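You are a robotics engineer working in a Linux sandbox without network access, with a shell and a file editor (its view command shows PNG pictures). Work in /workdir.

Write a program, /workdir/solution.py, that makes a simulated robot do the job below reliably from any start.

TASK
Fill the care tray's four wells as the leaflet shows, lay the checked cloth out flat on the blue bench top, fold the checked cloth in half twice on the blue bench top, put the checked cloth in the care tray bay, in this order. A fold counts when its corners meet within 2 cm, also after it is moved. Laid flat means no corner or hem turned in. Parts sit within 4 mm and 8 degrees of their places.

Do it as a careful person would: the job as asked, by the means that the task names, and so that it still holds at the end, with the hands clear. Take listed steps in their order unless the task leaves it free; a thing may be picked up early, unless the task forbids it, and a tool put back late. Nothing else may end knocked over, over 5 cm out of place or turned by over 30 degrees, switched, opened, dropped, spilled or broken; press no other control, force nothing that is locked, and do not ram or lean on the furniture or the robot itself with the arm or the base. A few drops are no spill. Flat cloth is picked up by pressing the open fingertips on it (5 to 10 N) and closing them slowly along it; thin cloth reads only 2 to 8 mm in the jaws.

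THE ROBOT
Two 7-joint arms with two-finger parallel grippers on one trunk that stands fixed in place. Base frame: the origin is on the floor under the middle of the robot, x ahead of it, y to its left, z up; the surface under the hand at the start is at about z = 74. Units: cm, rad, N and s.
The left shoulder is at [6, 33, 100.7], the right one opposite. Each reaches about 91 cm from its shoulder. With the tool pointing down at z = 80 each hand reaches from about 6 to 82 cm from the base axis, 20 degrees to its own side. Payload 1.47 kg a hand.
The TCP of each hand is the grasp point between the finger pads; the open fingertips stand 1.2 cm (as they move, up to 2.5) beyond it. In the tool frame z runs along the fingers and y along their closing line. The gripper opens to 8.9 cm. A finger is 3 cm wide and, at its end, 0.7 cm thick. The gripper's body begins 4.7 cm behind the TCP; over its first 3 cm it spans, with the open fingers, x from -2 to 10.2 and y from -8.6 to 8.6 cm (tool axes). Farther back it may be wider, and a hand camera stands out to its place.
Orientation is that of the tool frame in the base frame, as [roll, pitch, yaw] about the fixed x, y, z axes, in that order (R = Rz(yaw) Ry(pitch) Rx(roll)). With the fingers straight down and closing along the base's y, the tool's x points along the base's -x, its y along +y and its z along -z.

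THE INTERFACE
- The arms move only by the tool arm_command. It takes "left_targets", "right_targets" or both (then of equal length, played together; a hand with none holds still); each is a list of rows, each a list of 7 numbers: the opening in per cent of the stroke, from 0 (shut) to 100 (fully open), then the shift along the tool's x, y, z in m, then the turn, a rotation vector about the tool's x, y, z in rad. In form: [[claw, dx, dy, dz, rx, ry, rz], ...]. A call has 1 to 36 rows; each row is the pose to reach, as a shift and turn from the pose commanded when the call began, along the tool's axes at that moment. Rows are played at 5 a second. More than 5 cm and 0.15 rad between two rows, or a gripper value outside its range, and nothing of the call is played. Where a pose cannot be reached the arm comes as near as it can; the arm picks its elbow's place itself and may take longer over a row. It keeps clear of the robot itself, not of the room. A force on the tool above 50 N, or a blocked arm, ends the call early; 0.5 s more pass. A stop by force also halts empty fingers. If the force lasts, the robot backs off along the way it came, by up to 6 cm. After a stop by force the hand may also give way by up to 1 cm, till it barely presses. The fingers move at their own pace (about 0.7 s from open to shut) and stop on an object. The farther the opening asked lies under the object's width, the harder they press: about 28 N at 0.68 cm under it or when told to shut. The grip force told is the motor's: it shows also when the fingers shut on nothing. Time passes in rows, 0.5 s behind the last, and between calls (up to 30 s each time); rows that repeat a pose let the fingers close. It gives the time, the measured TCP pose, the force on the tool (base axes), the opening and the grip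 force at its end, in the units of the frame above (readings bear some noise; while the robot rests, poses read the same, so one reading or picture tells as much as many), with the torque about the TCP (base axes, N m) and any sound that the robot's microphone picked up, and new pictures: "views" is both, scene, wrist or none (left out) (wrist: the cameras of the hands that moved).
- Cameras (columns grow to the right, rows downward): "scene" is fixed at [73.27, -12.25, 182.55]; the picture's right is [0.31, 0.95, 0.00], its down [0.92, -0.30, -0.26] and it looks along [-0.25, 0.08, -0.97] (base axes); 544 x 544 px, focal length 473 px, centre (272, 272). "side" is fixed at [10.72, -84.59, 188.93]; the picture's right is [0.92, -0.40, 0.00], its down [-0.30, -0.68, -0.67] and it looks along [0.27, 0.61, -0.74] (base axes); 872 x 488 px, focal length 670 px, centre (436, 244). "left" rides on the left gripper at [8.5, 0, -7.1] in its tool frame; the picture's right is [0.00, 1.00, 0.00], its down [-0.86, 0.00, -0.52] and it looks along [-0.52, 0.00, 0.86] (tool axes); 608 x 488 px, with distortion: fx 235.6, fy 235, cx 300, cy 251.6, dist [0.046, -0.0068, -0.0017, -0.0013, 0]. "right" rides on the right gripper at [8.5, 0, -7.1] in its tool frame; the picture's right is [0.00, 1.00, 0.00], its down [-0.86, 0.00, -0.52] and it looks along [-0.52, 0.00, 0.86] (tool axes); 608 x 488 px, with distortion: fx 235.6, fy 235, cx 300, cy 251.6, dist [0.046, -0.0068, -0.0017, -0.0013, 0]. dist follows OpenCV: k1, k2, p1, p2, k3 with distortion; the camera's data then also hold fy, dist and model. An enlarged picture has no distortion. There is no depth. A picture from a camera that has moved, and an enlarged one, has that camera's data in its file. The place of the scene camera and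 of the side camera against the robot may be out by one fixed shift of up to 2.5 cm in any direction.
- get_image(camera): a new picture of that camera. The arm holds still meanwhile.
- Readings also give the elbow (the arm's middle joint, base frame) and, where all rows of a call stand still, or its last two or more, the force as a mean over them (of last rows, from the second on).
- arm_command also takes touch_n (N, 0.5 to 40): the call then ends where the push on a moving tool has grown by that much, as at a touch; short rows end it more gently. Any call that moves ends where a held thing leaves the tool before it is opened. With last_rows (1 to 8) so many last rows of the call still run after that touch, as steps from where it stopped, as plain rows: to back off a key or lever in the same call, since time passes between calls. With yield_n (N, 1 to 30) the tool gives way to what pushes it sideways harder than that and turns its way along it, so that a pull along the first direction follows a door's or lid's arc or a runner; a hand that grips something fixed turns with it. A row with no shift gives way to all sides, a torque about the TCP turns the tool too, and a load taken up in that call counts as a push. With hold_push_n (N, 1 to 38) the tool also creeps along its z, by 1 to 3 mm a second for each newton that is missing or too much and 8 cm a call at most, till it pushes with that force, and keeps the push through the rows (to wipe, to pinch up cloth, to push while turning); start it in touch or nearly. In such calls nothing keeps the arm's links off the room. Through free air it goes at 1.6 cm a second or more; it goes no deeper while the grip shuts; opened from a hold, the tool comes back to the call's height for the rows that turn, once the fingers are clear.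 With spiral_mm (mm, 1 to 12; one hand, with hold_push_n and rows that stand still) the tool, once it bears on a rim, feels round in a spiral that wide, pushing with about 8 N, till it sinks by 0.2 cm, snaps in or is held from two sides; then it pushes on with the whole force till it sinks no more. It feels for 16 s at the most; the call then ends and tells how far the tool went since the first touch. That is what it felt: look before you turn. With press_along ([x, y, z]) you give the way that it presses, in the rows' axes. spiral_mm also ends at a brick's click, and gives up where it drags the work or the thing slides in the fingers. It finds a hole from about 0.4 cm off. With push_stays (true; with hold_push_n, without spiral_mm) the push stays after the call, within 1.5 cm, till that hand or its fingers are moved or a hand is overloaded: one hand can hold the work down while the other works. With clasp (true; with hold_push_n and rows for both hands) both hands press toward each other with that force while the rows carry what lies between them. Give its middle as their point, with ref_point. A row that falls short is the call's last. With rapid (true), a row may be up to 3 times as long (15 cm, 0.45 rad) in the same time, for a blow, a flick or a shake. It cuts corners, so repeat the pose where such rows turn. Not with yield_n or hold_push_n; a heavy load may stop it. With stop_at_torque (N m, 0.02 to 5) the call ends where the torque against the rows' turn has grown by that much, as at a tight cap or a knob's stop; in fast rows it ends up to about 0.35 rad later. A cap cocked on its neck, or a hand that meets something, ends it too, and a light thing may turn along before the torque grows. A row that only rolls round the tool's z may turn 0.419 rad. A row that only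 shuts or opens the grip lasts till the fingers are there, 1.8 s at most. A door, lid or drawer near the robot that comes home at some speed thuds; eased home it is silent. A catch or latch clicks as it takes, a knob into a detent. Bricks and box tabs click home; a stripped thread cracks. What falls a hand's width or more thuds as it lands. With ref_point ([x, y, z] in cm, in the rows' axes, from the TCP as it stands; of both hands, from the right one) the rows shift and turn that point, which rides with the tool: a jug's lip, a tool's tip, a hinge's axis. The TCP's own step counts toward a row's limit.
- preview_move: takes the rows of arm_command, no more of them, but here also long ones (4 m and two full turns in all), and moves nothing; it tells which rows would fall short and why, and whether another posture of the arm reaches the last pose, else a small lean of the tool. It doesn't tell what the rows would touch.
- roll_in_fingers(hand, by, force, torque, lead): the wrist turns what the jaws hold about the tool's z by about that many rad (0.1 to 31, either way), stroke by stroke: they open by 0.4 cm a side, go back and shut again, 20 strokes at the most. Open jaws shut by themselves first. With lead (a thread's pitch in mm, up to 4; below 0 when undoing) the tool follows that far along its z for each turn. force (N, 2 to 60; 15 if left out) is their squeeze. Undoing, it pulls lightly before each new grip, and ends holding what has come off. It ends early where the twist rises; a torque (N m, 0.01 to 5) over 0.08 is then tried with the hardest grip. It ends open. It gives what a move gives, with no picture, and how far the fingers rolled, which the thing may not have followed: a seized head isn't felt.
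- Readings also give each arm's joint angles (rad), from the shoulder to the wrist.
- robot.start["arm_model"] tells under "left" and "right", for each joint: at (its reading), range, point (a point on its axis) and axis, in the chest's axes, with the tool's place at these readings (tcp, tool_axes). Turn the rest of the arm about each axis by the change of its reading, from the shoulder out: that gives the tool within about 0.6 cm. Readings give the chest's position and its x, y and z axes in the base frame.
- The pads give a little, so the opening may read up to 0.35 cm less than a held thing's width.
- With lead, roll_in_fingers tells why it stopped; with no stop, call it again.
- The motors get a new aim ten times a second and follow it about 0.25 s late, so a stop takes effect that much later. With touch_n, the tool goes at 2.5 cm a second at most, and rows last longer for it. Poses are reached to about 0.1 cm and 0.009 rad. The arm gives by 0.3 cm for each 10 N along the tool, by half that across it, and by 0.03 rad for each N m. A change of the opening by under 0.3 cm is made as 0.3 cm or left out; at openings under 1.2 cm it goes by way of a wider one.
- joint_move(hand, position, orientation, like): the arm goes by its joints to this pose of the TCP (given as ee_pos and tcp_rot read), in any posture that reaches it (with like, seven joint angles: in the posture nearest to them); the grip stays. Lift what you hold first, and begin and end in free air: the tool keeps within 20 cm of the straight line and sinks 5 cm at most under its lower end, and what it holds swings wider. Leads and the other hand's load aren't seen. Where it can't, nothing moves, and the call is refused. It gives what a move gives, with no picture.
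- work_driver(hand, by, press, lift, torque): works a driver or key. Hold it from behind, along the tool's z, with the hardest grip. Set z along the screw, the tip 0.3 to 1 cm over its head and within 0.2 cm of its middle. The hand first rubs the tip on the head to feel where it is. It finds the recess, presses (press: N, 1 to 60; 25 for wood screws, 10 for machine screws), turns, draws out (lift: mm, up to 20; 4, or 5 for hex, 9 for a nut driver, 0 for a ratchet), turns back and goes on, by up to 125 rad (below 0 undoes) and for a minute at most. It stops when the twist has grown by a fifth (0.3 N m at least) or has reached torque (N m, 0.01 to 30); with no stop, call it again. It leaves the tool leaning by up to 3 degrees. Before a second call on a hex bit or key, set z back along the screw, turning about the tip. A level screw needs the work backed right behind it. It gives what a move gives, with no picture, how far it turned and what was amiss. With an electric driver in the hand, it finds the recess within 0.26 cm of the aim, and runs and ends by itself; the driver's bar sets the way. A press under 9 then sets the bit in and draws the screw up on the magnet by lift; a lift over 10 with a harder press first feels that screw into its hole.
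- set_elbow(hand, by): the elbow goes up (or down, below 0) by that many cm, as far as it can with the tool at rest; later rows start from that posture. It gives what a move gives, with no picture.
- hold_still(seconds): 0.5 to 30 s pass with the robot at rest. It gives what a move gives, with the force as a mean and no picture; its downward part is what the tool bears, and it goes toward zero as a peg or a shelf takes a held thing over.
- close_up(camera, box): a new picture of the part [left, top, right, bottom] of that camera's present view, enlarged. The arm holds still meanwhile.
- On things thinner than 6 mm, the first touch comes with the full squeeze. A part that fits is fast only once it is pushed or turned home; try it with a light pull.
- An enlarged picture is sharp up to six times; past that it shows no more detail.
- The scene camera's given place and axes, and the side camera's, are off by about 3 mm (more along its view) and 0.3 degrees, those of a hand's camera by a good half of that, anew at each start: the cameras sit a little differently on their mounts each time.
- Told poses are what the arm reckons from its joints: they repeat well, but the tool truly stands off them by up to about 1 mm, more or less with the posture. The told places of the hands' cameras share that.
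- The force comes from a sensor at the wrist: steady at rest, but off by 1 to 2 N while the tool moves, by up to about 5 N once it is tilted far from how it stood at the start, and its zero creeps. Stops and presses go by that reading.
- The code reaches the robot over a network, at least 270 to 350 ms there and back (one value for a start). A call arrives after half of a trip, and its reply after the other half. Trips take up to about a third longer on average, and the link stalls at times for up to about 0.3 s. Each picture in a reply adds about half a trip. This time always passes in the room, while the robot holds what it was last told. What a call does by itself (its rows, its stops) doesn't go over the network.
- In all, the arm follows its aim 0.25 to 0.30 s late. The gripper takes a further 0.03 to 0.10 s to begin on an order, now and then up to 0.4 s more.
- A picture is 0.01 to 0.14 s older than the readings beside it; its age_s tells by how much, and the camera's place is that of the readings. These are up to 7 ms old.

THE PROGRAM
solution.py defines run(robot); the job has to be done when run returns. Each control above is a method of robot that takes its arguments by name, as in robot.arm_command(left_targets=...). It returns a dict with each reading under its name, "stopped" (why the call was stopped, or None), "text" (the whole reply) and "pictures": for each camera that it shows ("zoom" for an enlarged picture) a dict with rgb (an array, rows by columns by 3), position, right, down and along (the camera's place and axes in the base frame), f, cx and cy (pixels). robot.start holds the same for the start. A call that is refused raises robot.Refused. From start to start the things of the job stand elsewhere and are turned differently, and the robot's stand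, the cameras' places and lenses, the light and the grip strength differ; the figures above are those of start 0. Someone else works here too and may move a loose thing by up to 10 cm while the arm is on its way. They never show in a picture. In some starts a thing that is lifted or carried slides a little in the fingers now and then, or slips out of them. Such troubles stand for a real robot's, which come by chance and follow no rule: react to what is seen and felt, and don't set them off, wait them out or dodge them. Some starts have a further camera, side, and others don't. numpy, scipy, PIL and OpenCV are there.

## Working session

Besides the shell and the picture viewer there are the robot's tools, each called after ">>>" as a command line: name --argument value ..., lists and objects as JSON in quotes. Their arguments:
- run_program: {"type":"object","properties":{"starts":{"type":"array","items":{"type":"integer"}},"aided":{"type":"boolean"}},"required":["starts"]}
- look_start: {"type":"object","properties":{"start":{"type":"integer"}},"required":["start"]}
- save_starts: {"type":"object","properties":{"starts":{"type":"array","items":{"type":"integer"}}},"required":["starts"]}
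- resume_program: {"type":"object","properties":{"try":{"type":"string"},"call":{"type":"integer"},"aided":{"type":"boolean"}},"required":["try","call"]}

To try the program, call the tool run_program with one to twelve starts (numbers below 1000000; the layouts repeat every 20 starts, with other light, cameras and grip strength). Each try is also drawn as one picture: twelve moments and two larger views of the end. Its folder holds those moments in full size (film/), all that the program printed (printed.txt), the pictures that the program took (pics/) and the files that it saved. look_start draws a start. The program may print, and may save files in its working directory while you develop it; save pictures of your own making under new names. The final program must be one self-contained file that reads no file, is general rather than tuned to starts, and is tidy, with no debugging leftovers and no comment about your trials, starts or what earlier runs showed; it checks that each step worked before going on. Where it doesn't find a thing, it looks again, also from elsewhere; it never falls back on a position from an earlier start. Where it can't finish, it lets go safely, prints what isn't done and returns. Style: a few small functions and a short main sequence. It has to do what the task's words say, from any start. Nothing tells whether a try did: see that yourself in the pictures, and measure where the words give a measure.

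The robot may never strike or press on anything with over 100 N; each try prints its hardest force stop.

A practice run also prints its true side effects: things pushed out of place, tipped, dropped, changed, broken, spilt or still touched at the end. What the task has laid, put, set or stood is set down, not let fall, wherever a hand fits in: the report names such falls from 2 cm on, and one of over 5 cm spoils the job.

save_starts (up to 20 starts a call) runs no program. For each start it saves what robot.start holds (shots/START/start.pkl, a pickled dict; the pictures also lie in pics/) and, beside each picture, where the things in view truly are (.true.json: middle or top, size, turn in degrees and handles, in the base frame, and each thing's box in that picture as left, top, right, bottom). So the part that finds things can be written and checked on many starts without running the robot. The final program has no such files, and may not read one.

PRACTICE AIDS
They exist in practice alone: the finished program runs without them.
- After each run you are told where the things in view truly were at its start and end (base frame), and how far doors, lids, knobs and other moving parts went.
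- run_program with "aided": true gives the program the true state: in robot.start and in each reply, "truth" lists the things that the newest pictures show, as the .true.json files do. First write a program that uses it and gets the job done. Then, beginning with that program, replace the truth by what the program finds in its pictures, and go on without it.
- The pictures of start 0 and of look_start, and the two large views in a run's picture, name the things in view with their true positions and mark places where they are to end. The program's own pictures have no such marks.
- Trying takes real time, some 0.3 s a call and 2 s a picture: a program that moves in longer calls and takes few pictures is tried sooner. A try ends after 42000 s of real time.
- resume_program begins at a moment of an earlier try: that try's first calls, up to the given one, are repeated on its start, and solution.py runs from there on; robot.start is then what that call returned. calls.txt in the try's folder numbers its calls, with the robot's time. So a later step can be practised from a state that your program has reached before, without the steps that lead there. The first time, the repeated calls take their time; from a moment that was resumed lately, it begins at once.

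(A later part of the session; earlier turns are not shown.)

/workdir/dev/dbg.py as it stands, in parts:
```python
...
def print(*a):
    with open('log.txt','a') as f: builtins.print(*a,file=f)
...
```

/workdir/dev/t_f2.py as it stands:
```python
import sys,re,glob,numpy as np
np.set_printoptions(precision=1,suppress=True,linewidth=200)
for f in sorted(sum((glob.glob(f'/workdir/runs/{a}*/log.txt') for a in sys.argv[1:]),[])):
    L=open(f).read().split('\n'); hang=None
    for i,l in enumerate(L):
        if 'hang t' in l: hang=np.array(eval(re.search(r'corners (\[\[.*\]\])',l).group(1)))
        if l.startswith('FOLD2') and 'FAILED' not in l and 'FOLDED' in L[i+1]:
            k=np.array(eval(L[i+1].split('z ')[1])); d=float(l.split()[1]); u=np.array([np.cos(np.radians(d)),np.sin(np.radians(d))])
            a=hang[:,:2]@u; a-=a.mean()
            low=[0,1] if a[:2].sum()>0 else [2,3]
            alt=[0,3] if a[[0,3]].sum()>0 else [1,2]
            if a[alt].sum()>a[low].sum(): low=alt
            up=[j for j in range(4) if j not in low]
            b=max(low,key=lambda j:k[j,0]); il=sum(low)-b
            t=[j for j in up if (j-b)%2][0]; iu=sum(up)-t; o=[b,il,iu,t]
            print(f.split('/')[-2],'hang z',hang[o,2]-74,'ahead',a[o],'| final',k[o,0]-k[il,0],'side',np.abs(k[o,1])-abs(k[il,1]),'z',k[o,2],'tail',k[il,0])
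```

```bash
cd /workdir && cat src/m7*.py
```

```text
# ---------------------------------------------------------------- folding the cloth and putting it away

def middle_lines(cloth):
    """The two lines that halve an oblong cloth, each by its ends, the shorter one first."""
    corners = cloth.oblong()[0]
    middles = (corners + np.roll(corners, 1, axis=0)) / 2
    return sorted((middles[::2], middles[1::2]), key=lambda ends: length(ends[0] - ends[1]))


def first_fold_plans(things, cloth):
    """The first fold is laid aslant, to leave both arms room at the short line of the second."""
    for (a, b), turn in product(middle_lines(cloth), (90, -90)):
        along = unit(b - a)
        pinches = (Pinch(xy, angle_of(along) + turn, 45) for xy in (a + 2 * along, b - 2 * along))
        yield from pair_plans(things, *pinches, FIRST_FOLD, (60, -60, 53, -53))


def second_fold_plans(things, cloth, crease_side):
    """The second fold is laid with its crease toward the robot. Its lower half bends wider, so it gets a little more."""
    hems, crease = sorted(middle_lines(cloth)[0], key=lambda xy: xy @ heading(crease_side))
    along = unit(crease - hems)
    for facing in angle_of(along) + np.array([90, -90]):
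        pinches = (Pinch(xy - 0.25 * heading(facing), facing, 55) for xy in (crease - 2 * along, hems + 2.4 * along))
        yield from (plan for plan in pair_plans(things, *pinches, SECOND_FOLD, (15, 0, 30)) if heading(plan.direction)[0] < 0)


def towing(course, ahead):
    """The spots that tow the folded cloth along a course of places and heights, the hand turning as the cloth does."""
    way, tail = [], course[0][:2] - 9 * ahead
    for a, b in zip(course, course[1:]):
        for point in np.linspace(a, b, int(length(b - a) / 2) + 2)[1:]:
            ahead = unit(point[:2] - tail)
            tail = point[:2] - 9 * ahead
            way.append(spot(point, point[2], angle_of(ahead) + 90, 0, -20 * ahead))
    return way


def stow(rig, things, cloth, crease_side):
    """Takes the folded cloth by the middle of its crease and tows it over the rim into the bay, its layers lying
    on each other all the way. Returns where it then is, and which way its crease faces."""
    park(rig, "left")
    survey(rig, things)
    crease, opposite = max((ends[::way] for ends in middle_lines(cloth) for way in (1, -1)),
                           key=lambda ends: ends[0] @ heading(crease_side))
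    outward = unit(crease - opposite)
    grasp, held = spot(crease - outward, 0.9, angle_of(outward) + 90, 45, -5 * outward), crease - 3 * outward
    course = [np.r_[held, 1], np.r_[held, 4]]
    course += [np.r_[things.tray.place(BAY + (-0.3, y)), height] for y, height in ((19, 7), (2, 7), (-4, 3.1), (-6.5, 1.9))]
    if rig.move({"right": [grasp + [0, 0, 15, 0, 0, 0, 0]]}) and pinch_up(rig, {"right": grasp}, 0.3, -2 * outward):
        if not rig.move({"right": towing(course, outward)}, step=2.5) and holding(rig, ["right"]):
            rig.move({"right": [rig.shifted("right", up=1.9 - rig.at("right")[2])]}, step=0.5, touch_n=5)
        if DEBUG: info(rig, ['right'], 'stow'); cc(rig)
    end = rig.at("right")
    let_go(rig, ["right"], 30)
    return end[:2] - 6 * heading(end[3] - 90), end[3] - 90


def put_cloth_away(rig, things):
    """Looks at the cloth and does the next thing that it needs, till it lies folded in the bay.

    A fold is made by lifting the cloth by its middle line, so that its halves hang together, and laying it down."""
    spreader, expected, creases = Spreader(), np.array([52., 35]), []
    for _ in range(ROUNDS):
        cloth = look_at_cloth(rig, things, expected)
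        if spreader.smooth(rig, things, cloth):
            expected = cloth.centre
            continue
        times = next((times for times in range(len(creases) + 1) if cloth.lies_folded(times)), None)
        if times == 2 and things.tray.distance(cloth.outline, BAY, BAY_HALF).max() < 0.3:
            return
        plan = None
        if times == 0:
            plan = first_possible(rig, first_fold_plans(things, cloth))
        elif times == 1:
            plan = first_possible(rig, second_fold_plans(things, cloth, creases[0]))
        if plan:
            done, expected = relay(rig, plan)
            creases = creases[:times] + [plan.direction] * done
            if DEBUG: say('FOLD%d' % (times + 1) + ('' if done else ' FAILED'), plan.direction); folded(rig, plan)
        elif times == 2 and things.free_bench(cloth.outline).min() > -1:
            expected, creases[1] = stow(rig, things, cloth, creases[1])
            if DEBUG: say('STOW')
        else:
            if DEBUG and times: say('NOFOLD', times)
            spreader = Spreader() if creases else spreader
            expected, creases = spreader.step(rig, things, cloth), []
    raise Trouble("the cloth does not lie folded in the bay")


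# ---------------------------------------------------------------- the job

def fill_tray(rig, things):
    for part in PARTS:
        if part not in things.placed:
            fill_well(rig, things, part)


def run(robot):
    rig, things = Rig(robot), Things()
    try:
        park(rig, "left")
        survey(rig, things)
        calibrate(rig, things)
        fill_tray(rig, things)
        if DEBUG: say('filled', _n[0], rig.now['t'])
        put_cloth_away(rig, things)
        things.placed = {part for part in PARTS if seated(rig, things, part)}
        if DEBUG: say('SEATED', len(things.placed))
        fill_tray(rig, things)
        print("Done: the wells are filled and the folded cloth lies in the bay.")
    except Trouble as trouble:
        print("Not done:", trouble)
        if DEBUG: say('TROUBLE', trouble)
    for hand in HANDS:
        park(rig, hand)
```

```bash
cd /workdir && ls runs | tail -30 | tr '\n' ' '; echo; ls runs/064_start81 | head; sed -n 1,6p runs/064_start81/calls.txt | cut -c1-250; grep -l "left the tool" runs/*/* 2>/dev/null | head -40 | tr '\n' ' '; cat dev/dbg.py dev/xh.py dev/rel.py dev/v.py
```

```text
054_start78 054_start79 055_start74 056_start74 057_start64 058_start64 059_start64 060_start78 061_start78 062_start78 063_start78 064_start80 064_start81 064_start82 064_start83 064_start84 064_start85 064_start86 064_start87 064_start88 064_start89 064_start90 064_start91 065_start81 066_start81 067_start81 068_start91 069_start91 070_start91 071_start91 
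calls.txt
film
film.png
log.txt
looks.pkl
pics
printed.txt
solution.py
1 4.0 s joint_move
2 5.1 s arm_command
3 9.3 s joint_move
4 9.7 s close_up
5 14.6 s joint_move
6 14.9 s close_up
runs/010_start0/printed.txt runs/017_start0/printed.txt runs/033_start0/printed.txt runs/034_start23/log.txt runs/034_start24/log.txt runs/034_start25/log.txt runs/034_start26/log.txt runs/034_start27/log.txt runs/036_start31/log.txt runs/036_start35/log.txt runs/037_start35/log.txt runs/037_start36/log.txt runs/038_start0/log.txt runs/038_start18/log.txt runs/038_start4/log.txt runs/038_start9/log.txt runs/039_start14/log.txt runs/039_start18/log.txt runs/039_start8/log.txt runs/039_start9/log.txt runs/045_start45/log.txt runs/045_start50/log.txt runs/045_start52/log.txt runs/045_start56/log.txt runs/054_start63/log.txt runs/054_start65/log.txt runs/054_start69/log.txt runs/054_start79/log.txt runs/064_start80/log.txt runs/064_start81/log.txt runs/064_start84/log.txt runs/064_start85/log.txt runs/064_start89/log.txt # ---- debugging helpers (not part of the final program)
import builtins
def print(*a):
    with open('log.txt','a') as f: builtins.print(*a,file=f)
def say(*a):
    print(*a); builtins.print(*a,end='; ')
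def err(rig,part,well):
    try:
        t=tr(rig,part.name); print('  TRUE',part.name,np.round(np.array(t['centre'][:2])-well,2),'foot',t['foot_top_z'][0],'tilt',t['tilt'],'t',rig.now['t'])
    except Exception as e: pass
_call=Rig.call
_n=[0]
def _dbg_call(self,control,**a):
    _n[0]+=1; r=_call(self,control,**a)
    if r.get('truth'): self.truth=r['truth']
    if r.get('stopped'): print('   STOP call %d t=%s'%(_n[0],r.get('t')),r['stopped'][:90])
    sh=[k+': '+str(v)[:110] for k,v in r.items() if 'short' in k]
    if sh and control!='preview_move': print('   SHORT',sh)
    return r
Rig.call=_dbg_call
def tr(rig,name='checked cloth'):
    return [t for t in getattr(rig,'truth',None) or rig.robot.start['truth'] if t['name']==name][0]
def cc(rig,tag=''):
    if 'truth' not in rig.robot.start: return
    c=tr(rig); print('  ',tag,'t',rig.now['t'],'corners',c['own_corners'],'open',c['lies_open'],'top',c['top_z']); return np.array(c['own_corners'])[:,:2]
def info(rig,hs=HANDS,tag=''):
    for h in hs: print('  ',tag,h,np.round(rig.at(h),1).tolist(),'F',rig.now[h+'_force'],'open',rig.opening(h),'ff',rig.now[h+'_finger_force'],'q',np.round(rig.now[h+'_joint angles'],1).tolist())
def fz(rig,hs=HANDS):
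    for h in hs: rig.call('close_up',camera=h,box=[200,190,400,340])
def top(rig,h,xy):
    a=bearing(h,xy)
    if not rig.move({h:[spot(np.array(xy)-10.3*heading(a),30.4,a,100,31*heading(a))]}): print('top short')
    return rig.call('close_up',camera=h,box=[130,30,470,310])['pictures']['zoom']
def mism(k):
    d=lambda i,j: length(k[i,:2]-k[j,:2])
    return min((max(d(0,1),d(2,3)),max(d(0,3),d(1,2)))), max(d(i,j) for i in range(4) for j in range(i))
def show(rig,cloth,things):
    import pickle
    try: t=tr(rig); k=np.array(t['own_corners']); op=t['lies_open']
    except Exception: k=np.zeros((4,3)); op=None
    c,g=cloth.oblong(); m=mism(k)
    print('LOOK call',_n[0],'t',rig.now['t'],'area %.1f'%(100*cloth.share),'true',op,k.tolist(),'sides',np.linalg.norm(c-np.roll(c,1,0),axis=1).round(1),'gaps',g.round(1),'mism %.1f %.1f'%m,'blunt',cloth.bluntness().round(1),'even %.2f'%cloth.evenness())
    builtins.print('%d: %.0f%%'%(_n[0],100*cloth.share)+(' (%.1f)'%(m[1] if m[1]<5 else m[0]) if 0<m[0]<5 else ''),end=' ')
    _looks.append(dict(call=_n[0],true=k,pic=_last[0],centre=cloth.centre,op=op,tray=tuple(things.tray))); pickle.dump(_looks,open('looks.pkl','wb'))
_looks=[]; _last=[None]
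_snap=snapshot
def snapshot(*a,**k):
    _last[0]=v=_snap(*a,**k); _last[0]=dict(v.__dict__,rgb=v.rgb.astype('u1')); return v

def folded(rig,plan):
    if 'truth' not in rig.robot.start: return
    k=np.array(tr(rig)['own_corners']); print('  FOLDED ahead/side/z',np.c_[turned(k[:,:2]-plan.middle,-plan.direction),k[:,2]-74].round(1).tolist())
ROUNDS=10
def K(rig): return np.array(tr(rig)["own_corners"])
np.set_printoptions(linewidth=200,suppress=True); _s=say
def say(*a): _s(*[np.round(x,1).tolist() if hasattr(x,"tolist") and x.dtype!=bool else x for x in a])
def peek(rig,h,box=(170,170,430,370)): rig.call('close_up',camera=h,box=list(box))
def begin(robot):
    import pickle
    rig=Rig(robot); T=Things()
    robot.start['pictures']={h:dict(cx=300,cy=251.6,f=235.6,rgb=np.zeros((488,608,3))) for h in HANDS}
    if 'arm_model' not in robot.start: robot.start['arm_model']=ARM
    t=[t for t in robot.start['truth'] if t['name']=='blue bench top'][0]; b=np.array(t.get('top',t.get('centre'))[:2])
    T.tray=Tray(b+(-16.4,-33),0); T.near_edge=b[0]-34; T.left_edge=b[1]+62; T.leaflet=(b[0]+12.5,b[1]-9); T.note_placed(PARTS)
    return rig,T
ARM={'left': {'at': [0.69551, -0.24819, -0.24295, 2.03872, -0.06091, 1.34425, -2.66826], 'range': [[-3.05433, 3.05433], [-2.02458, 2.05949], [-3.05433, 3.05433], [-0.05236, 3.15905], [-3.05433, 3.05433], [-1.65806, 3.10669], [-3.05433, 3.05433]], 'point': [[6.0, 33.0, 0.0], [6.0, 33.0, 0.0], [0.47, 37.61, 28.4], [5.07, 35.42, 29.65], [36.54, 19.83, 29.51], [36.54, 19.83, 29.51], [43.31, 16.36, 19.81]], 'axis': [[0.0, 0.0, -1.0], [0.6408, 0.7677, 0.0], [0.1886, -0.1574, -0.9694], [0.443, 0.8946, -0.0591], [-0.8673, 0.4443, 0.2244], [0.456, 0.89, 0.0002], [-0.0002, -0.0001, 1.0]], 'slides': [False, False, False, False, False, False, False], 'tcp':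 [43.31, 16.36, 4.83], 'tool_axes': [[-1.0, 0.0001, -0.0002], [0.0001, 1.0, 0.0001], [0.0002, 0.0001, -1.0]]}, 'right': {'at': [1.44443, -0.39863, -0.86272, 2.06106, -0.30683, 1.35734, -2.45201], 'range': [[-3.05433, 3.05433], [-2.02458, 2.05949], [-3.05433, 3.05433], [-0.05236, 3.15905], [-3.05433, 3.05433], [-1.65806, 3.10669], [-3.05433, 3.05433]], 'point': [[6.0, -33.0, 0.0], [6.0, -33.0, 0.0], [4.57, -44.28, 27.0], [8.92, -41.66, 28.33], [37.45, -21.19, 28.31], [37.45, -21.19, 28.31], [43.32, -16.35, 18.62]], 'axis': [[0.0, 0.0, 1.0], [-0.992, 0.126, 0.0], [-0.0489, -0.385, 0.9216], [-0.557, 0.7764, 0.2948], [0.7544, 0.6215, -0.2113], [-0.6359, 0.7718, -0.0005], [0.0007, 0.0, -1.0]], 'slides': [False, False, False, False, False, False, False], 'tcp': [43.33, -16.35, 3.64], 'tool_axes': [[-1.0, 0.0004, -0.0007], [0.0004, 1.0, 0.0], [0.0007, 0.0, -1.0]]}}
def rel(rig,plan,tag):
    k=K(rig); q=np.c_[turned(k[:,:2]-plan.middle,-plan.direction),k[:,2]-74]; say('\n',tag,q[:,0]-q[:,0].min(),q[:,1],q[:,2],np.round(mism(k)[1],1))
SIDE1=240; WIDE=(0,0.6,1.2,1.8)
COURSES=[FOLDING, ((-26,20,0),(-26,16,0),(-1,6,10),(9,2.3,25),(11,1.3,25)), FOLDING]
```

View /workdir/start0/pics/000_side.png

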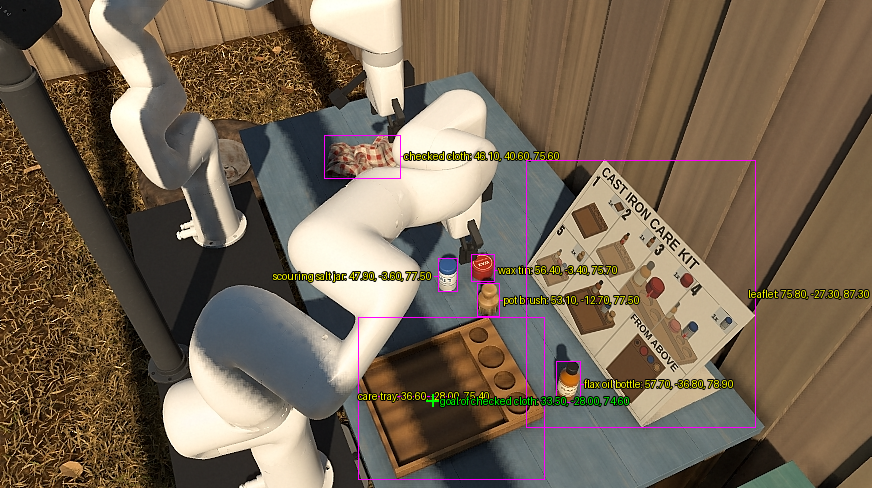

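```bash
cd /workdir && cat src/m2*.py; for f in runs/0[3-6]*/log.txt; do awk -v f=$f '/filled/{a=1} a&&/left the tool/{print f": "$0}' $f; done | cut -c1-160
```

```text
# ---------------------------------------------------------------- looking

def tints(rgb):
    red, green, blue = np.moveaxis(np.log(rgb + 6), -1, 0)
    return np.stack([red - blue, green - (red + blue) / 2, (red + green + blue) / 3], axis=-1)


def ramp(values, low, high):
    """Rises from 0 at low to 1 at high."""
    return np.clip((values - low) / (high - low), 0, 1)


class View:
    """An enlarged picture together with its camera."""

    def __init__(self, picture, shift=(0, 0, 0)):
        self.rgb = picture["rgb"].astype(np.float32)
        self.eye = np.array(picture["position"]) - [0, 0, BENCH_Z] + shift
        self.axes = np.array([picture[name] for name in ("right", "down", "along")])
        self.focus, self.middle = picture["f"], np.array([picture["cx"], picture["cy"]])
        seen = tints(self.rgb[::4, ::4]).reshape(-1, 3)
        plain = (np.abs(seen[:, 1]) < 0.09) & (seen[:, 2] > 3.3)
        blue = seen[plain & (seen[:, 0] < np.clip(np.median(seen[:, 0]) + 0.08, -0.03, 0.2))]
        self.bench = np.median(blue if len(blue) else seen, axis=0)

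    def colours(self, xy, height):
        """The colours seen at a grid of places; black where the picture ends."""
        points = np.concatenate([xy, np.broadcast_to(height, xy.shape[:2])[..., None]], axis=2)
        local = (points - self.eye) @ self.axes.T
        pixels = self.middle + self.focus * local[..., :2] / np.maximum(local[..., 2:], 1e-3) - 0.5
        return cv2.remap(self.rgb, pixels.astype(np.float32), None, cv2.INTER_LINEAR)

    def tints(self, xy, height):
        """Warmth, greenness and lightness at a grid of places, each against the bench's."""
        return np.moveaxis(tints(self.colours(xy, height)) - self.bench, 2, 0)


def grid(centre, reach, cell):
    """A square grid of places round a centre: rows run along x, columns along y."""
    line = cell * np.arange(-round(reach / cell), round(reach / cell) + 1)
    return np.stack(np.meshgrid(line, line, indexing="ij"), axis=2) + centre


def cell_of(places):
    return places[1, 0, 0] - places[0, 0, 0]


def snapshot(rig, hand, centre, reach, height=0):
    """An enlarged picture of a round patch, from where the hand is."""
    position, axes = rig.pose(hand)
    rim = np.array([[*(centre + reach * heading(a)), BENCH_Z + height] for a in range(0, 360, 15)])
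    local = ((rim - position) @ axes - LENS) @ LENS_AXES.T
    lens = rig.robot.start["pictures"][hand]
    pixels = [lens["cx"], lens["cy"]] + lens["f"] * local[:, :2] / np.maximum(local[:, 2:], 1)
    size = np.array(lens["rgb"].shape[1::-1])
    box = np.r_[np.clip(pixels.min(0), 0, size - 40), np.clip(pixels.max(0), 40, size)]
    picture = rig.call("close_up", camera=hand, box=box.astype(int).tolist())["pictures"]["zoom"]
    return View(picture, axes @ rig.lens_error[hand])


def vantage(xy, height, yaw, grip, tilt=0):
    """The spot that puts a hand's camera straight over a place; a tilt turns it to face down."""
    s = spot(xy, height, yaw, grip, tilt * heading(yaw))
    position, axes = tool_pose(s)
    s[:2] += xy - (position + axes @ LENS)[:2]
    return s


def circle(radius, centre=(0, 0)):
    """An outline as rows of a point and the normal there."""
    return np.array([[*(centre + radius * heading(a)), *heading(a)] for a in np.arange(0, 360, 1.0)])


def oblong(half, centre=(0, 0)):
    return np.array([[*(centre + half * (n + along * n[::-1])), *n] for n in np.array([[1, 0], [0, 1], [-1, 0], [0, -1]])
                     for along in np.linspace(-1, 1, 250)])


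def edge_match(view, outline, height, places, turn=0):
    """For each place of a grid, the share of an outline, laid round it, that runs along edges in the picture."""
    outline = turned(outline.reshape(-1, 2), turn).reshape(-1, 4)
    cell = cell_of(places)
    margin = int(np.abs(outline[:, :2]).max() / cell) + 4
    wider = grid(places.mean((0, 1)), (len(places) // 2 + margin) * cell, cell)
    tones = np.log(cv2.GaussianBlur(view.colours(wider, height), (0, 0), 1) + 6)
    tones += 1.5 * (tones - tones.mean(2, keepdims=True))
    gx, gy = np.gradient(tones, axis=(0, 1))
    tensor = np.stack([gx * gx, gx * gy, gy * gy]).mean(3)
    tensor /= tensor[0] + tensor[2] + 0.04 ** 2
    nx, ny = outline[:, 2:].T
    rows, columns = np.round(outline[:, :2].T / cell).astype(int) + margin
    score = 0
    for layer, weights in zip(tensor, (nx * nx - ny * ny, 4 * nx * ny, ny * ny - nx * nx)):
        kernel = np.zeros((2 * margin + 1,) * 2, np.float32)
        np.add.at(kernel, (rows, columns), weights / len(outline))
        score = score + cv2.matchTemplate(layer, kernel, cv2.TM_CCORR)
    return score


def peak(score, places):
    """The best place, as the middle of the top of the score's highest hill, and its score."""
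    best = np.unravel_index(np.argmax(score), score.shape)
    hills = ndimage.label(score >= score[best] - 0.1 * abs(score[best]))[0]
    return places[hills == hills[best]].mean(0), float(score[best])
runs/038_start4/log.txt:    STOP call 140 t=294.1 stopped in row 35 (right hand): the held thing left the tool; the commanded pose is now th
runs/045_start45/log.txt:    STOP call 101 t=219.2 stopped in row 36 (left hand): the held thing left the tool; the commanded pose is now the
runs/045_start45/log.txt:    STOP call 176 t=420.6 stopped in row 7 (right hand): the held thing left the tool; the commanded pose is now the
runs/054_start65/log.txt:    STOP call 367 t=917.7 stopped in row 13 (right hand): the held thing left the tool; the commanded pose is now th
runs/054_start69/log.txt:    STOP call 241 t=591.9 stopped in row 31 (left hand): the held thing left the tool; the commanded pose is now the
runs/054_start69/log.txt:    STOP call 377 t=964.9 stopped in row 4 (left hand): the held thing left the tool; the commanded pose is now the 
runs/064_start84/log.txt:    STOP call 293 t=752.2 stopped in row 3 (left hand): the held thing left the tool; the commanded pose is now the 
runs/064_start89/log.txt:    STOP call 526 t=1465.3 stopped in row 6 (left hand): the held thing left the tool; the commanded pose is now the 
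```

View /workdir/start0/pics/000_scene.png

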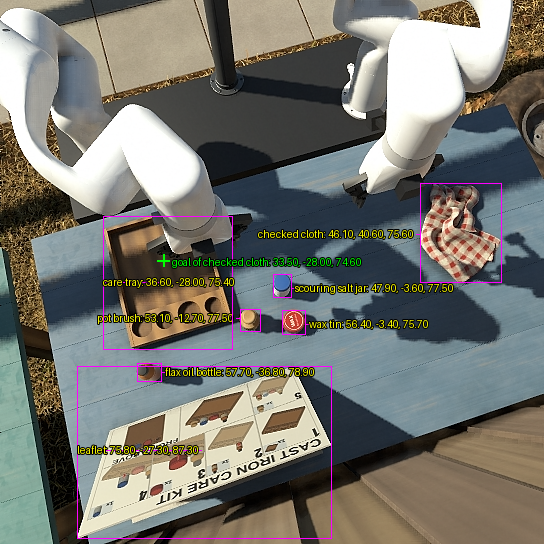

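```bash
cd /workdir && cat src/m3*.py; python3 dev/t_f2.py 064
```

```text
# ---------------------------------------------------------------- finding the tray and the parts

# Where a part is: its middle, the height of what it rests on, and where its top points if it has fallen over.
Lie = namedtuple("Lie", "xy base fallen")
LOOKOUTS = np.array([(52., -25), (60, -8), (60, -42), (42, -35), (45, 5)])


class Tray(namedtuple("Tray", "centre turn")):
    def place(self, point):
        return self.centre + turned(point, self.turn)

    def distance(self, xy, centre=(0, 0), half=TRAY):
        """How far places lie outside the tray, or outside a given oblong of it."""
        return (np.abs(turned(xy - self.place(centre), -self.turn)) - half).max(-1)


def find_tray(view, near, reach):
    """The tray by its outline and wells, or None."""
    outline = np.vstack([oblong(TRAY)] + [circle(part.radius + PLAY, part.well) for part in PARTS])
    places = grid(near, reach, 0.2)
    centre, score, turn = max(((*peak(edge_match(view, outline, RIM, places, turn), places), turn)
                               for turn in range(-40, 41, 2)), key=lambda found: found[1])
    return Tray(centre, turn) if score > 0.5 else None


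def find_leaflet(view, tray):
    """The x of the leaflet's foot and the y of its left end, or None."""
    places = grid(tray.centre + [TRAY[0] + 37, 0], 35, 0.5)
    warm, _, light = view.tints(places, 0)
    paper = ndimage.binary_closing((warm - 0.1 * light > 0.1) & (light > -2), np.ones((3, 7)))
    paper = ndimage.binary_opening(paper, np.ones((4, 40)))
    rows = np.flatnonzero(paper[:, len(places) // 2])
    if not len(rows):
        return None
    return places[rows[0], 0, 0] - 0.5, places[0, np.flatnonzero(paper[rows[0]:rows[0] + 4].any(0))[-1], 1]


def disc_mean(values, radius, cell, hole=0.0):
    """The mean of a map over a disc or ring round each of its places."""
    distance = np.linalg.norm(grid(0, radius, cell), axis=2)
    kernel = ((distance <= radius) & (distance >= hole)).astype(np.float32)
    return cv2.filter2D(values.astype(np.float32), -1, kernel / kernel.sum())


def largest(mask):
    labels, count = ndimage.label(mask)
    return labels == 1 + np.argmax(np.bincount(labels.ravel())[1:]) if count else mask


def bare_bench(view, places):
    warm, green, light = view.tints(places, 0)
    return (warm < 0.17) & (np.abs(green) < 0.08) & (light > -1.8)


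def bench_top(view, places):
    """Which places lie within the part of the bench that the picture shows."""
    bare = largest(ndimage.binary_opening(bare_bench(view, places), np.ones((7, 7))))
    hull = np.zeros(bare.shape, np.uint8)
    if bare.any():
        cv2.fillConvexPoly(hull, cv2.convexHull(cv2.findNonZero(bare.astype(np.uint8))), 1)
    return hull > 0


def top_colour(part, warm, green, light):
    """How well tints fit a part's cap, lid or knob."""
    if part is BOTTLE:
        return ramp(warm, 0.85, 0.6) * ramp(warm, -0.1, 0.1) * ramp(light, 0.5, 0.2)
    if part is TIN:
        return ramp(green, -0.1, -0.25)
    if part is JAR:
        return ramp(warm - 0.28 * light, -0.1, -0.4)
    return ramp(warm, 0.2, 0.45) * ramp(warm, 1.5, 1.2) * ramp(green, -0.15, -0.05)


def body_colour(part, warm, green, _):
    if part is BOTTLE:
        return ramp(warm, 0.7, 1.2) * ramp(green, -0.25, -0.15)
    return ramp(warm, 0.2, 0.45) if part is BRUSH else ramp(warm, 0, 0.15)


def rounds_match(view, rounds, base, places):
    return np.mean([edge_match(view, circle(radius), base + height, places) for height, radius in rounds], axis=0)


def likeness(view, part, places, base, fallen):
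    """How much the picture looks as if the part stood, or lay that way, at each place."""
    def share(colour, along, size):
        """The share of that colour round the point so far up the part."""
        if fallen is None:
            seen = view.tints(places, base + along)
        else:
            seen = view.tints(places + (along - part.height / 2) * heading(fallen), base + part.radius + 0.5)
        return disc_mean(colour(part, *seen), size, cell_of(places))

    if fallen is None:
        colours = share(top_colour, *part.rounds[0])
        if part in (BOTTLE, BRUSH):
            colours *= ramp(share(body_colour, 0.6 * part.height, part.radius), 0, 0.25 if part is BOTTLE else 0.9)
        edge = rounds_match(view, part.rounds, base, places)
    else:
        colours = share(top_colour, part.height - 0.7, 0.6)
        for along in (0.8, 0.65 * part.height):
            colours *= ramp(share(body_colour, along, 0.8), 0, 0.7)
        body = oblong(np.array([part.body / 2, part.radius]), ((part.body - part.height) / 2, 0))
        edge = edge_match(view, body[250:], base + part.radius, places, fallen)
    if part is TIN:
        colours = ramp(colours, 0.3, 0.7)
    return colours * ramp(ndimage.maximum_filter(edge, 2), -0.1, 0.65)


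class Things:
    """What is known of the bench, the tray, the leaflet and the parts."""

    def __init__(self):
        self.tray = self.leaflet = None
        self.parts, self.handled, self.placed = {}, set(), set()
        self.near_edge, self.left_edge = np.inf, -np.inf

    def note_bench(self, view, centre):
        """Widens the known part of the bench by what a picture shows of it."""
        places = grid(centre, 44, 0.4)
        bare = largest(ndimage.binary_opening(bare_bench(view, places), np.ones((4, 4))))
        if bare.any():
            x, y = np.where(bare, places[..., 0], np.inf).min(0), np.where(bare, places[..., 1], -np.inf).max(1)
            self.near_edge = min(self.near_edge, np.percentile(x[np.isfinite(x)], 25) + 1)
            self.left_edge = max(self.left_edge, np.percentile(y[np.isfinite(y)], 75))

    def note_placed(self, parts):
        self.placed |= set(parts)
        self.parts.update({part: Lie(self.tray.place(part.well), WELL_FLOOR, None) for part in self.placed})

    def others(self, part):
        return {other: lie for other, lie in self.parts.items() if other is not part}

    def footings(self, view, part, places):
        """For the bench, the bay and the block of wells: its height, and how well a part could rest on each place."""
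        free = np.ones(places.shape[:2])
        for other, lie in self.others(part).items():
            free *= np.linalg.norm(places - lie.xy, axis=2) > other.radius + part.radius - 1
        bench = ramp(disc_mean(bare_bench(view, places), part.radius + 3, cell_of(places), part.radius + 0.5), 0.1, 0.4)
        bench *= self.tray.distance(places) > part.radius - 1
        bench *= (places[..., 0] < self.leaflet[0] - 1) | (places[..., 1] > self.leaflet[1] + 2)
        if np.ptp(places[..., 0]) > 30:
            bench *= ndimage.binary_erosion(bench_top(view, places), iterations=5)
        bay = self.tray.distance(places, BAY, BAY_HALF) < 0.5 - part.radius
        block = (self.tray.distance(places) < 0) & (self.tray.distance(places, BAY, BAY_HALF) > 0)
        on_wood = free * (0.65 if part is BRUSH else 0.85)
        return (0, free * bench), (BAY_FLOOR, on_wood * bay), (RIM, on_wood * block)

    def find_part(self, view, part, near, reach, standing=False, to_beat=0.5):
        """Notes where a part is and returns how well it shows there, or 0.

        A part that has been in the hand may have fallen anywhere."""
        places = grid(near, reach, 0.2)
        footings = self.footings(view, part, places)
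        guesses = [(*footing, None) for footing in footings[:3 if part in self.handled else 1]]
        if part in self.handled and not standing:
            guesses += [(*footing, fallen) for footing in footings[:2] for fallen in range(0, 360, 15 if reach > 15 else 6)]
        best = 0
        for base, footing, fallen in guesses:
            if footing.max() > max(best, to_beat):
                xy, score = peak(footing * likeness(view, part, places, base, fallen), places)
                if score > max(best, to_beat):
                    best, self.parts[part] = score, Lie(xy, base, fallen)
        if DEBUG: print('   find', part.name, best and (np.round(self.parts[part].xy, 1), *self.parts[part][1:]), round(best, 2))
        return best

    def room(self, points, part=None):
        """How far each set of points stays from everything but the given part."""
        xy, height = points[..., :2], points[..., 2]
        foot, end = self.leaflet
        tray = np.maximum(self.tray.distance(xy), -self.tray.distance(xy, BAY, BAY_HALF))
        gaps = [np.maximum(tray, height - RIM),
                np.max([foot + 0.36 * height - xy[..., 0], xy[..., 1] - end, height - 27], axis=0)]
        for other, lie in self.others(part).items():
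            radius = other.radius if lie.fallen is None else other.height / 2
            gaps.append(np.maximum(np.linalg.norm(xy - lie.xy, axis=-1) - radius, height - lie.base - other.height))
        return np.min(gaps, axis=(0, -1))

    def free_bench(self, xy):
        """How far places lie within the free part of the bench."""
        foot, end = self.leaflet
        return np.min([xy[..., 0] - self.near_edge, self.left_edge - xy[..., 1], self.tray.distance(xy),
                       xy[..., 1] - self.tray.centre[1], np.maximum(foot - xy[..., 0], xy[..., 1] - end)], axis=0)


def rise(rig, hand, height):
    if rig.at(hand)[2] < height - 1:
        rig.move({hand: [rig.shifted(hand, up=height - rig.at(hand)[2])]})


def survey(rig, things, first=0):
    """Finds the tray, the leaflet and the loose parts, from as many places as it takes."""
    rise(rig, "right", 20)
    things.tray = things.leaflet = None
    things.parts, views = {}, []
    sure = {part: 0.5 for part in (TIN, JAR, BOTTLE, BRUSH) if part not in things.placed}
    for lookout in np.roll(LOOKOUTS, -first, axis=0):
        rig.swing("right", vantage(lookout, 34, 0, 100, 31))
        views.append((snapshot(rig, "right", lookout, 44), lookout))
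        things.note_bench(*views[-1])
        things.tray = things.tray or find_tray(*views[-1], 30)
        things.leaflet = things.leaflet or things.tray and find_leaflet(views[-1][0], things.tray)
        if things.leaflet:
            things.note_placed([])
            for (view, centre), part in product(views, sure):
                if sure[part] < 0.8:
                    sure[part] = max(sure[part], things.find_part(view, part, centre, 44, to_beat=sure[part]))
            views = []
            if all(score >= 0.8 for score in sure.values()):
                break
    if not things.leaflet:
        raise Trouble("the tray and its leaflet are not to be seen")
064_start80 hang z [4.  3.1 3.4 3.5] ahead [ 1.1  0.8 -0.8 -1.1] | final [1.9 0.  0.5 0.3] side [0.2 0.  0.3 0.7] z [0.2 0.2 0.9 1.1] tail -6.6
064_start81 hang z [0.1 0.1 4.1 2. ] ahead [ 5.  -0.1 -3.9 -1. ] | final [6.2 0.  3.9 3.7] side [1.3 0.  8.2 7.6] z [0.1 0.2 0.2 0.2] tail -10.4
064_start81 hang z [0.6 0.1 3.9 1.9] ahead [ 2.9  1.8 -4.  -0.7] | final [1.3 0.  4.1 3.1] side [1.9 0.  6.9 6.9] z [0.1 0.5 0.3 0.1] tail -10.3
064_start82 hang z [2.3 1.3 1.8 2.4] ahead [ 2.3  1.1 -1.2 -2.1] | final [2.  0.  0.1 0.4] side [0.2 0.  0.  0.5] z [0.1 0.1 0.3 0.4] tail -8.6
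064_start83 hang z [2.2 1.1 1.1 1.9] ahead [ 0.8  0.7 -0.4 -1.1] | final [ 1.6  0.  -0.2  0.2] side [0.2 0.  0.  0.5] z [0.1 0.2 0.4 0.7] tail -8.6
064_start84 hang z [3.  2.8 2.3 4.5] ahead [ 2.1  0.6 -1.1 -1.6] | final [ 1.2  0.  -0.4  1.1] side [0.4 0.  0.  0.3] z [0.1 0.2 0.6 0.8] tail -7.4
064_start84 hang z [3.6 3.4 3.7 4.6] ahead [ 2.5  0.8 -1.1 -2.2] | final [2.1 0.  0.  0.2] side [ 0.2  0.  -0.2  0.5] z [0.1 0.2 0.3 0.6] tail -6.5
064_start85 hang z [3.6 3.  3.6 3.7] ahead [ 1.9  1.6 -1.2 -2.4] | final [1.3 0.  0.1 0.2] side [0.  0.  0.7 1.2] z [0.1 0.2 1.  1.4] tail -6.7
064_start86 hang z [3.7 2.1 1.7 4.4] ahead [ 0.6  1.2 -1.  -0.7] | final [ 2.7  0.  -0.3  1.7] side [2.  0.  1.  1.3] z [0.5 0.1 0.3 0.3] tail -8.1
064_start87 hang z [4.5 3.2 3.2 4. ] ahead [ 1.7  1.5 -1.5 -1.7] | final [1.4 0.  0.  0.3] side [0.3 0.  0.4 0.9] z [0.1 0.1 0.2 0.3] tail -6.8
064_start89 hang z [2.4 1.7 2.  3. ] ahead [ 2.   1.3 -1.  -2.3] | final [ 1.4  0.  -0.2  0.6] side [-0.1  0.  -0.3  0.7] z [0.1 0.1 0.1 0.7] tail -8.1
064_start90 hang z [2.2 1.4 1.4 2. ] ahead [ 1.8  0.9 -0.5 -2.3] | final [ 1.8  0.  -0.3  0. ] side [ 0.   0.  -0.4  0.4] z [0.1 0.1 0.2 0.7] tail -8.4
064_start91 hang z [3.9 3.3 3.2 3.4] ahead [ 1.1  0.6 -0.5 -1.2] | final [ 1.8  0.  -0.1  0.1] side [1.1 0.  0.1 0.8] z [0.1 0.1 0.3 0.5] tail -6.5
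```

```bash
cd /workdir && ls shots | head -30 | tr '\n' ' '; python3 - <<'E'
from PIL import Image
import glob,json
a=Image.open('shots/0/pics/'+sorted(__import__('os').listdir('shots/0/pics'))[0]) if 0 else None
import os
print(os.listdir('shots/0/pics'))
ims=[]
s=Image.open('start0/pics/000_scene.png').convert('RGB')
ims.append(s.crop((20,150,200,270)).resize((720,480),Image.LANCZOS))
ims.append(s.crop((340,20,520,140)).resize((720,480),Image.LANCZOS))
s=Image.open('start0/pics/000_side.png').convert('RGB')
ims.append(s.crop((180,130,420,290)).resize((720,480),Image.LANCZOS))
ims.append(s.crop((240,328,480,488)).resize((720,480),Image.LANCZOS))
o=Image.new('RGB',(1440,960))
for i,m in enumerate(ims): o.paste(m,((i%2)*720,(i//2)*480))
o.save('view/a.png')
print(open('start0/pics/000_scene.json').read()[:600])
E
```

```text
0 1 10 11 12 13 14 15 16 17 18 19 2 3 4 5 6 7 8 9 ['000_scene.png', '000_left.json', '000_left.png', '000_side.true.json', '000_scene.json', '000_scene.true.json', '000_right.true.json', '000_right.png', '000_left.true.json', '000_side.json', '000_right.json', '000_side.png']
{"position": [73.27, -12.25, 182.55], "right": [0.3061, 0.952, 0.0], "down": [0.9195, -0.2957, -0.2589], "along": [-0.2465, 0.0793, -0.9659], "f": 473.1, "cx": 272.0, "cy": 272.0, "age_s": 0.109}
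```

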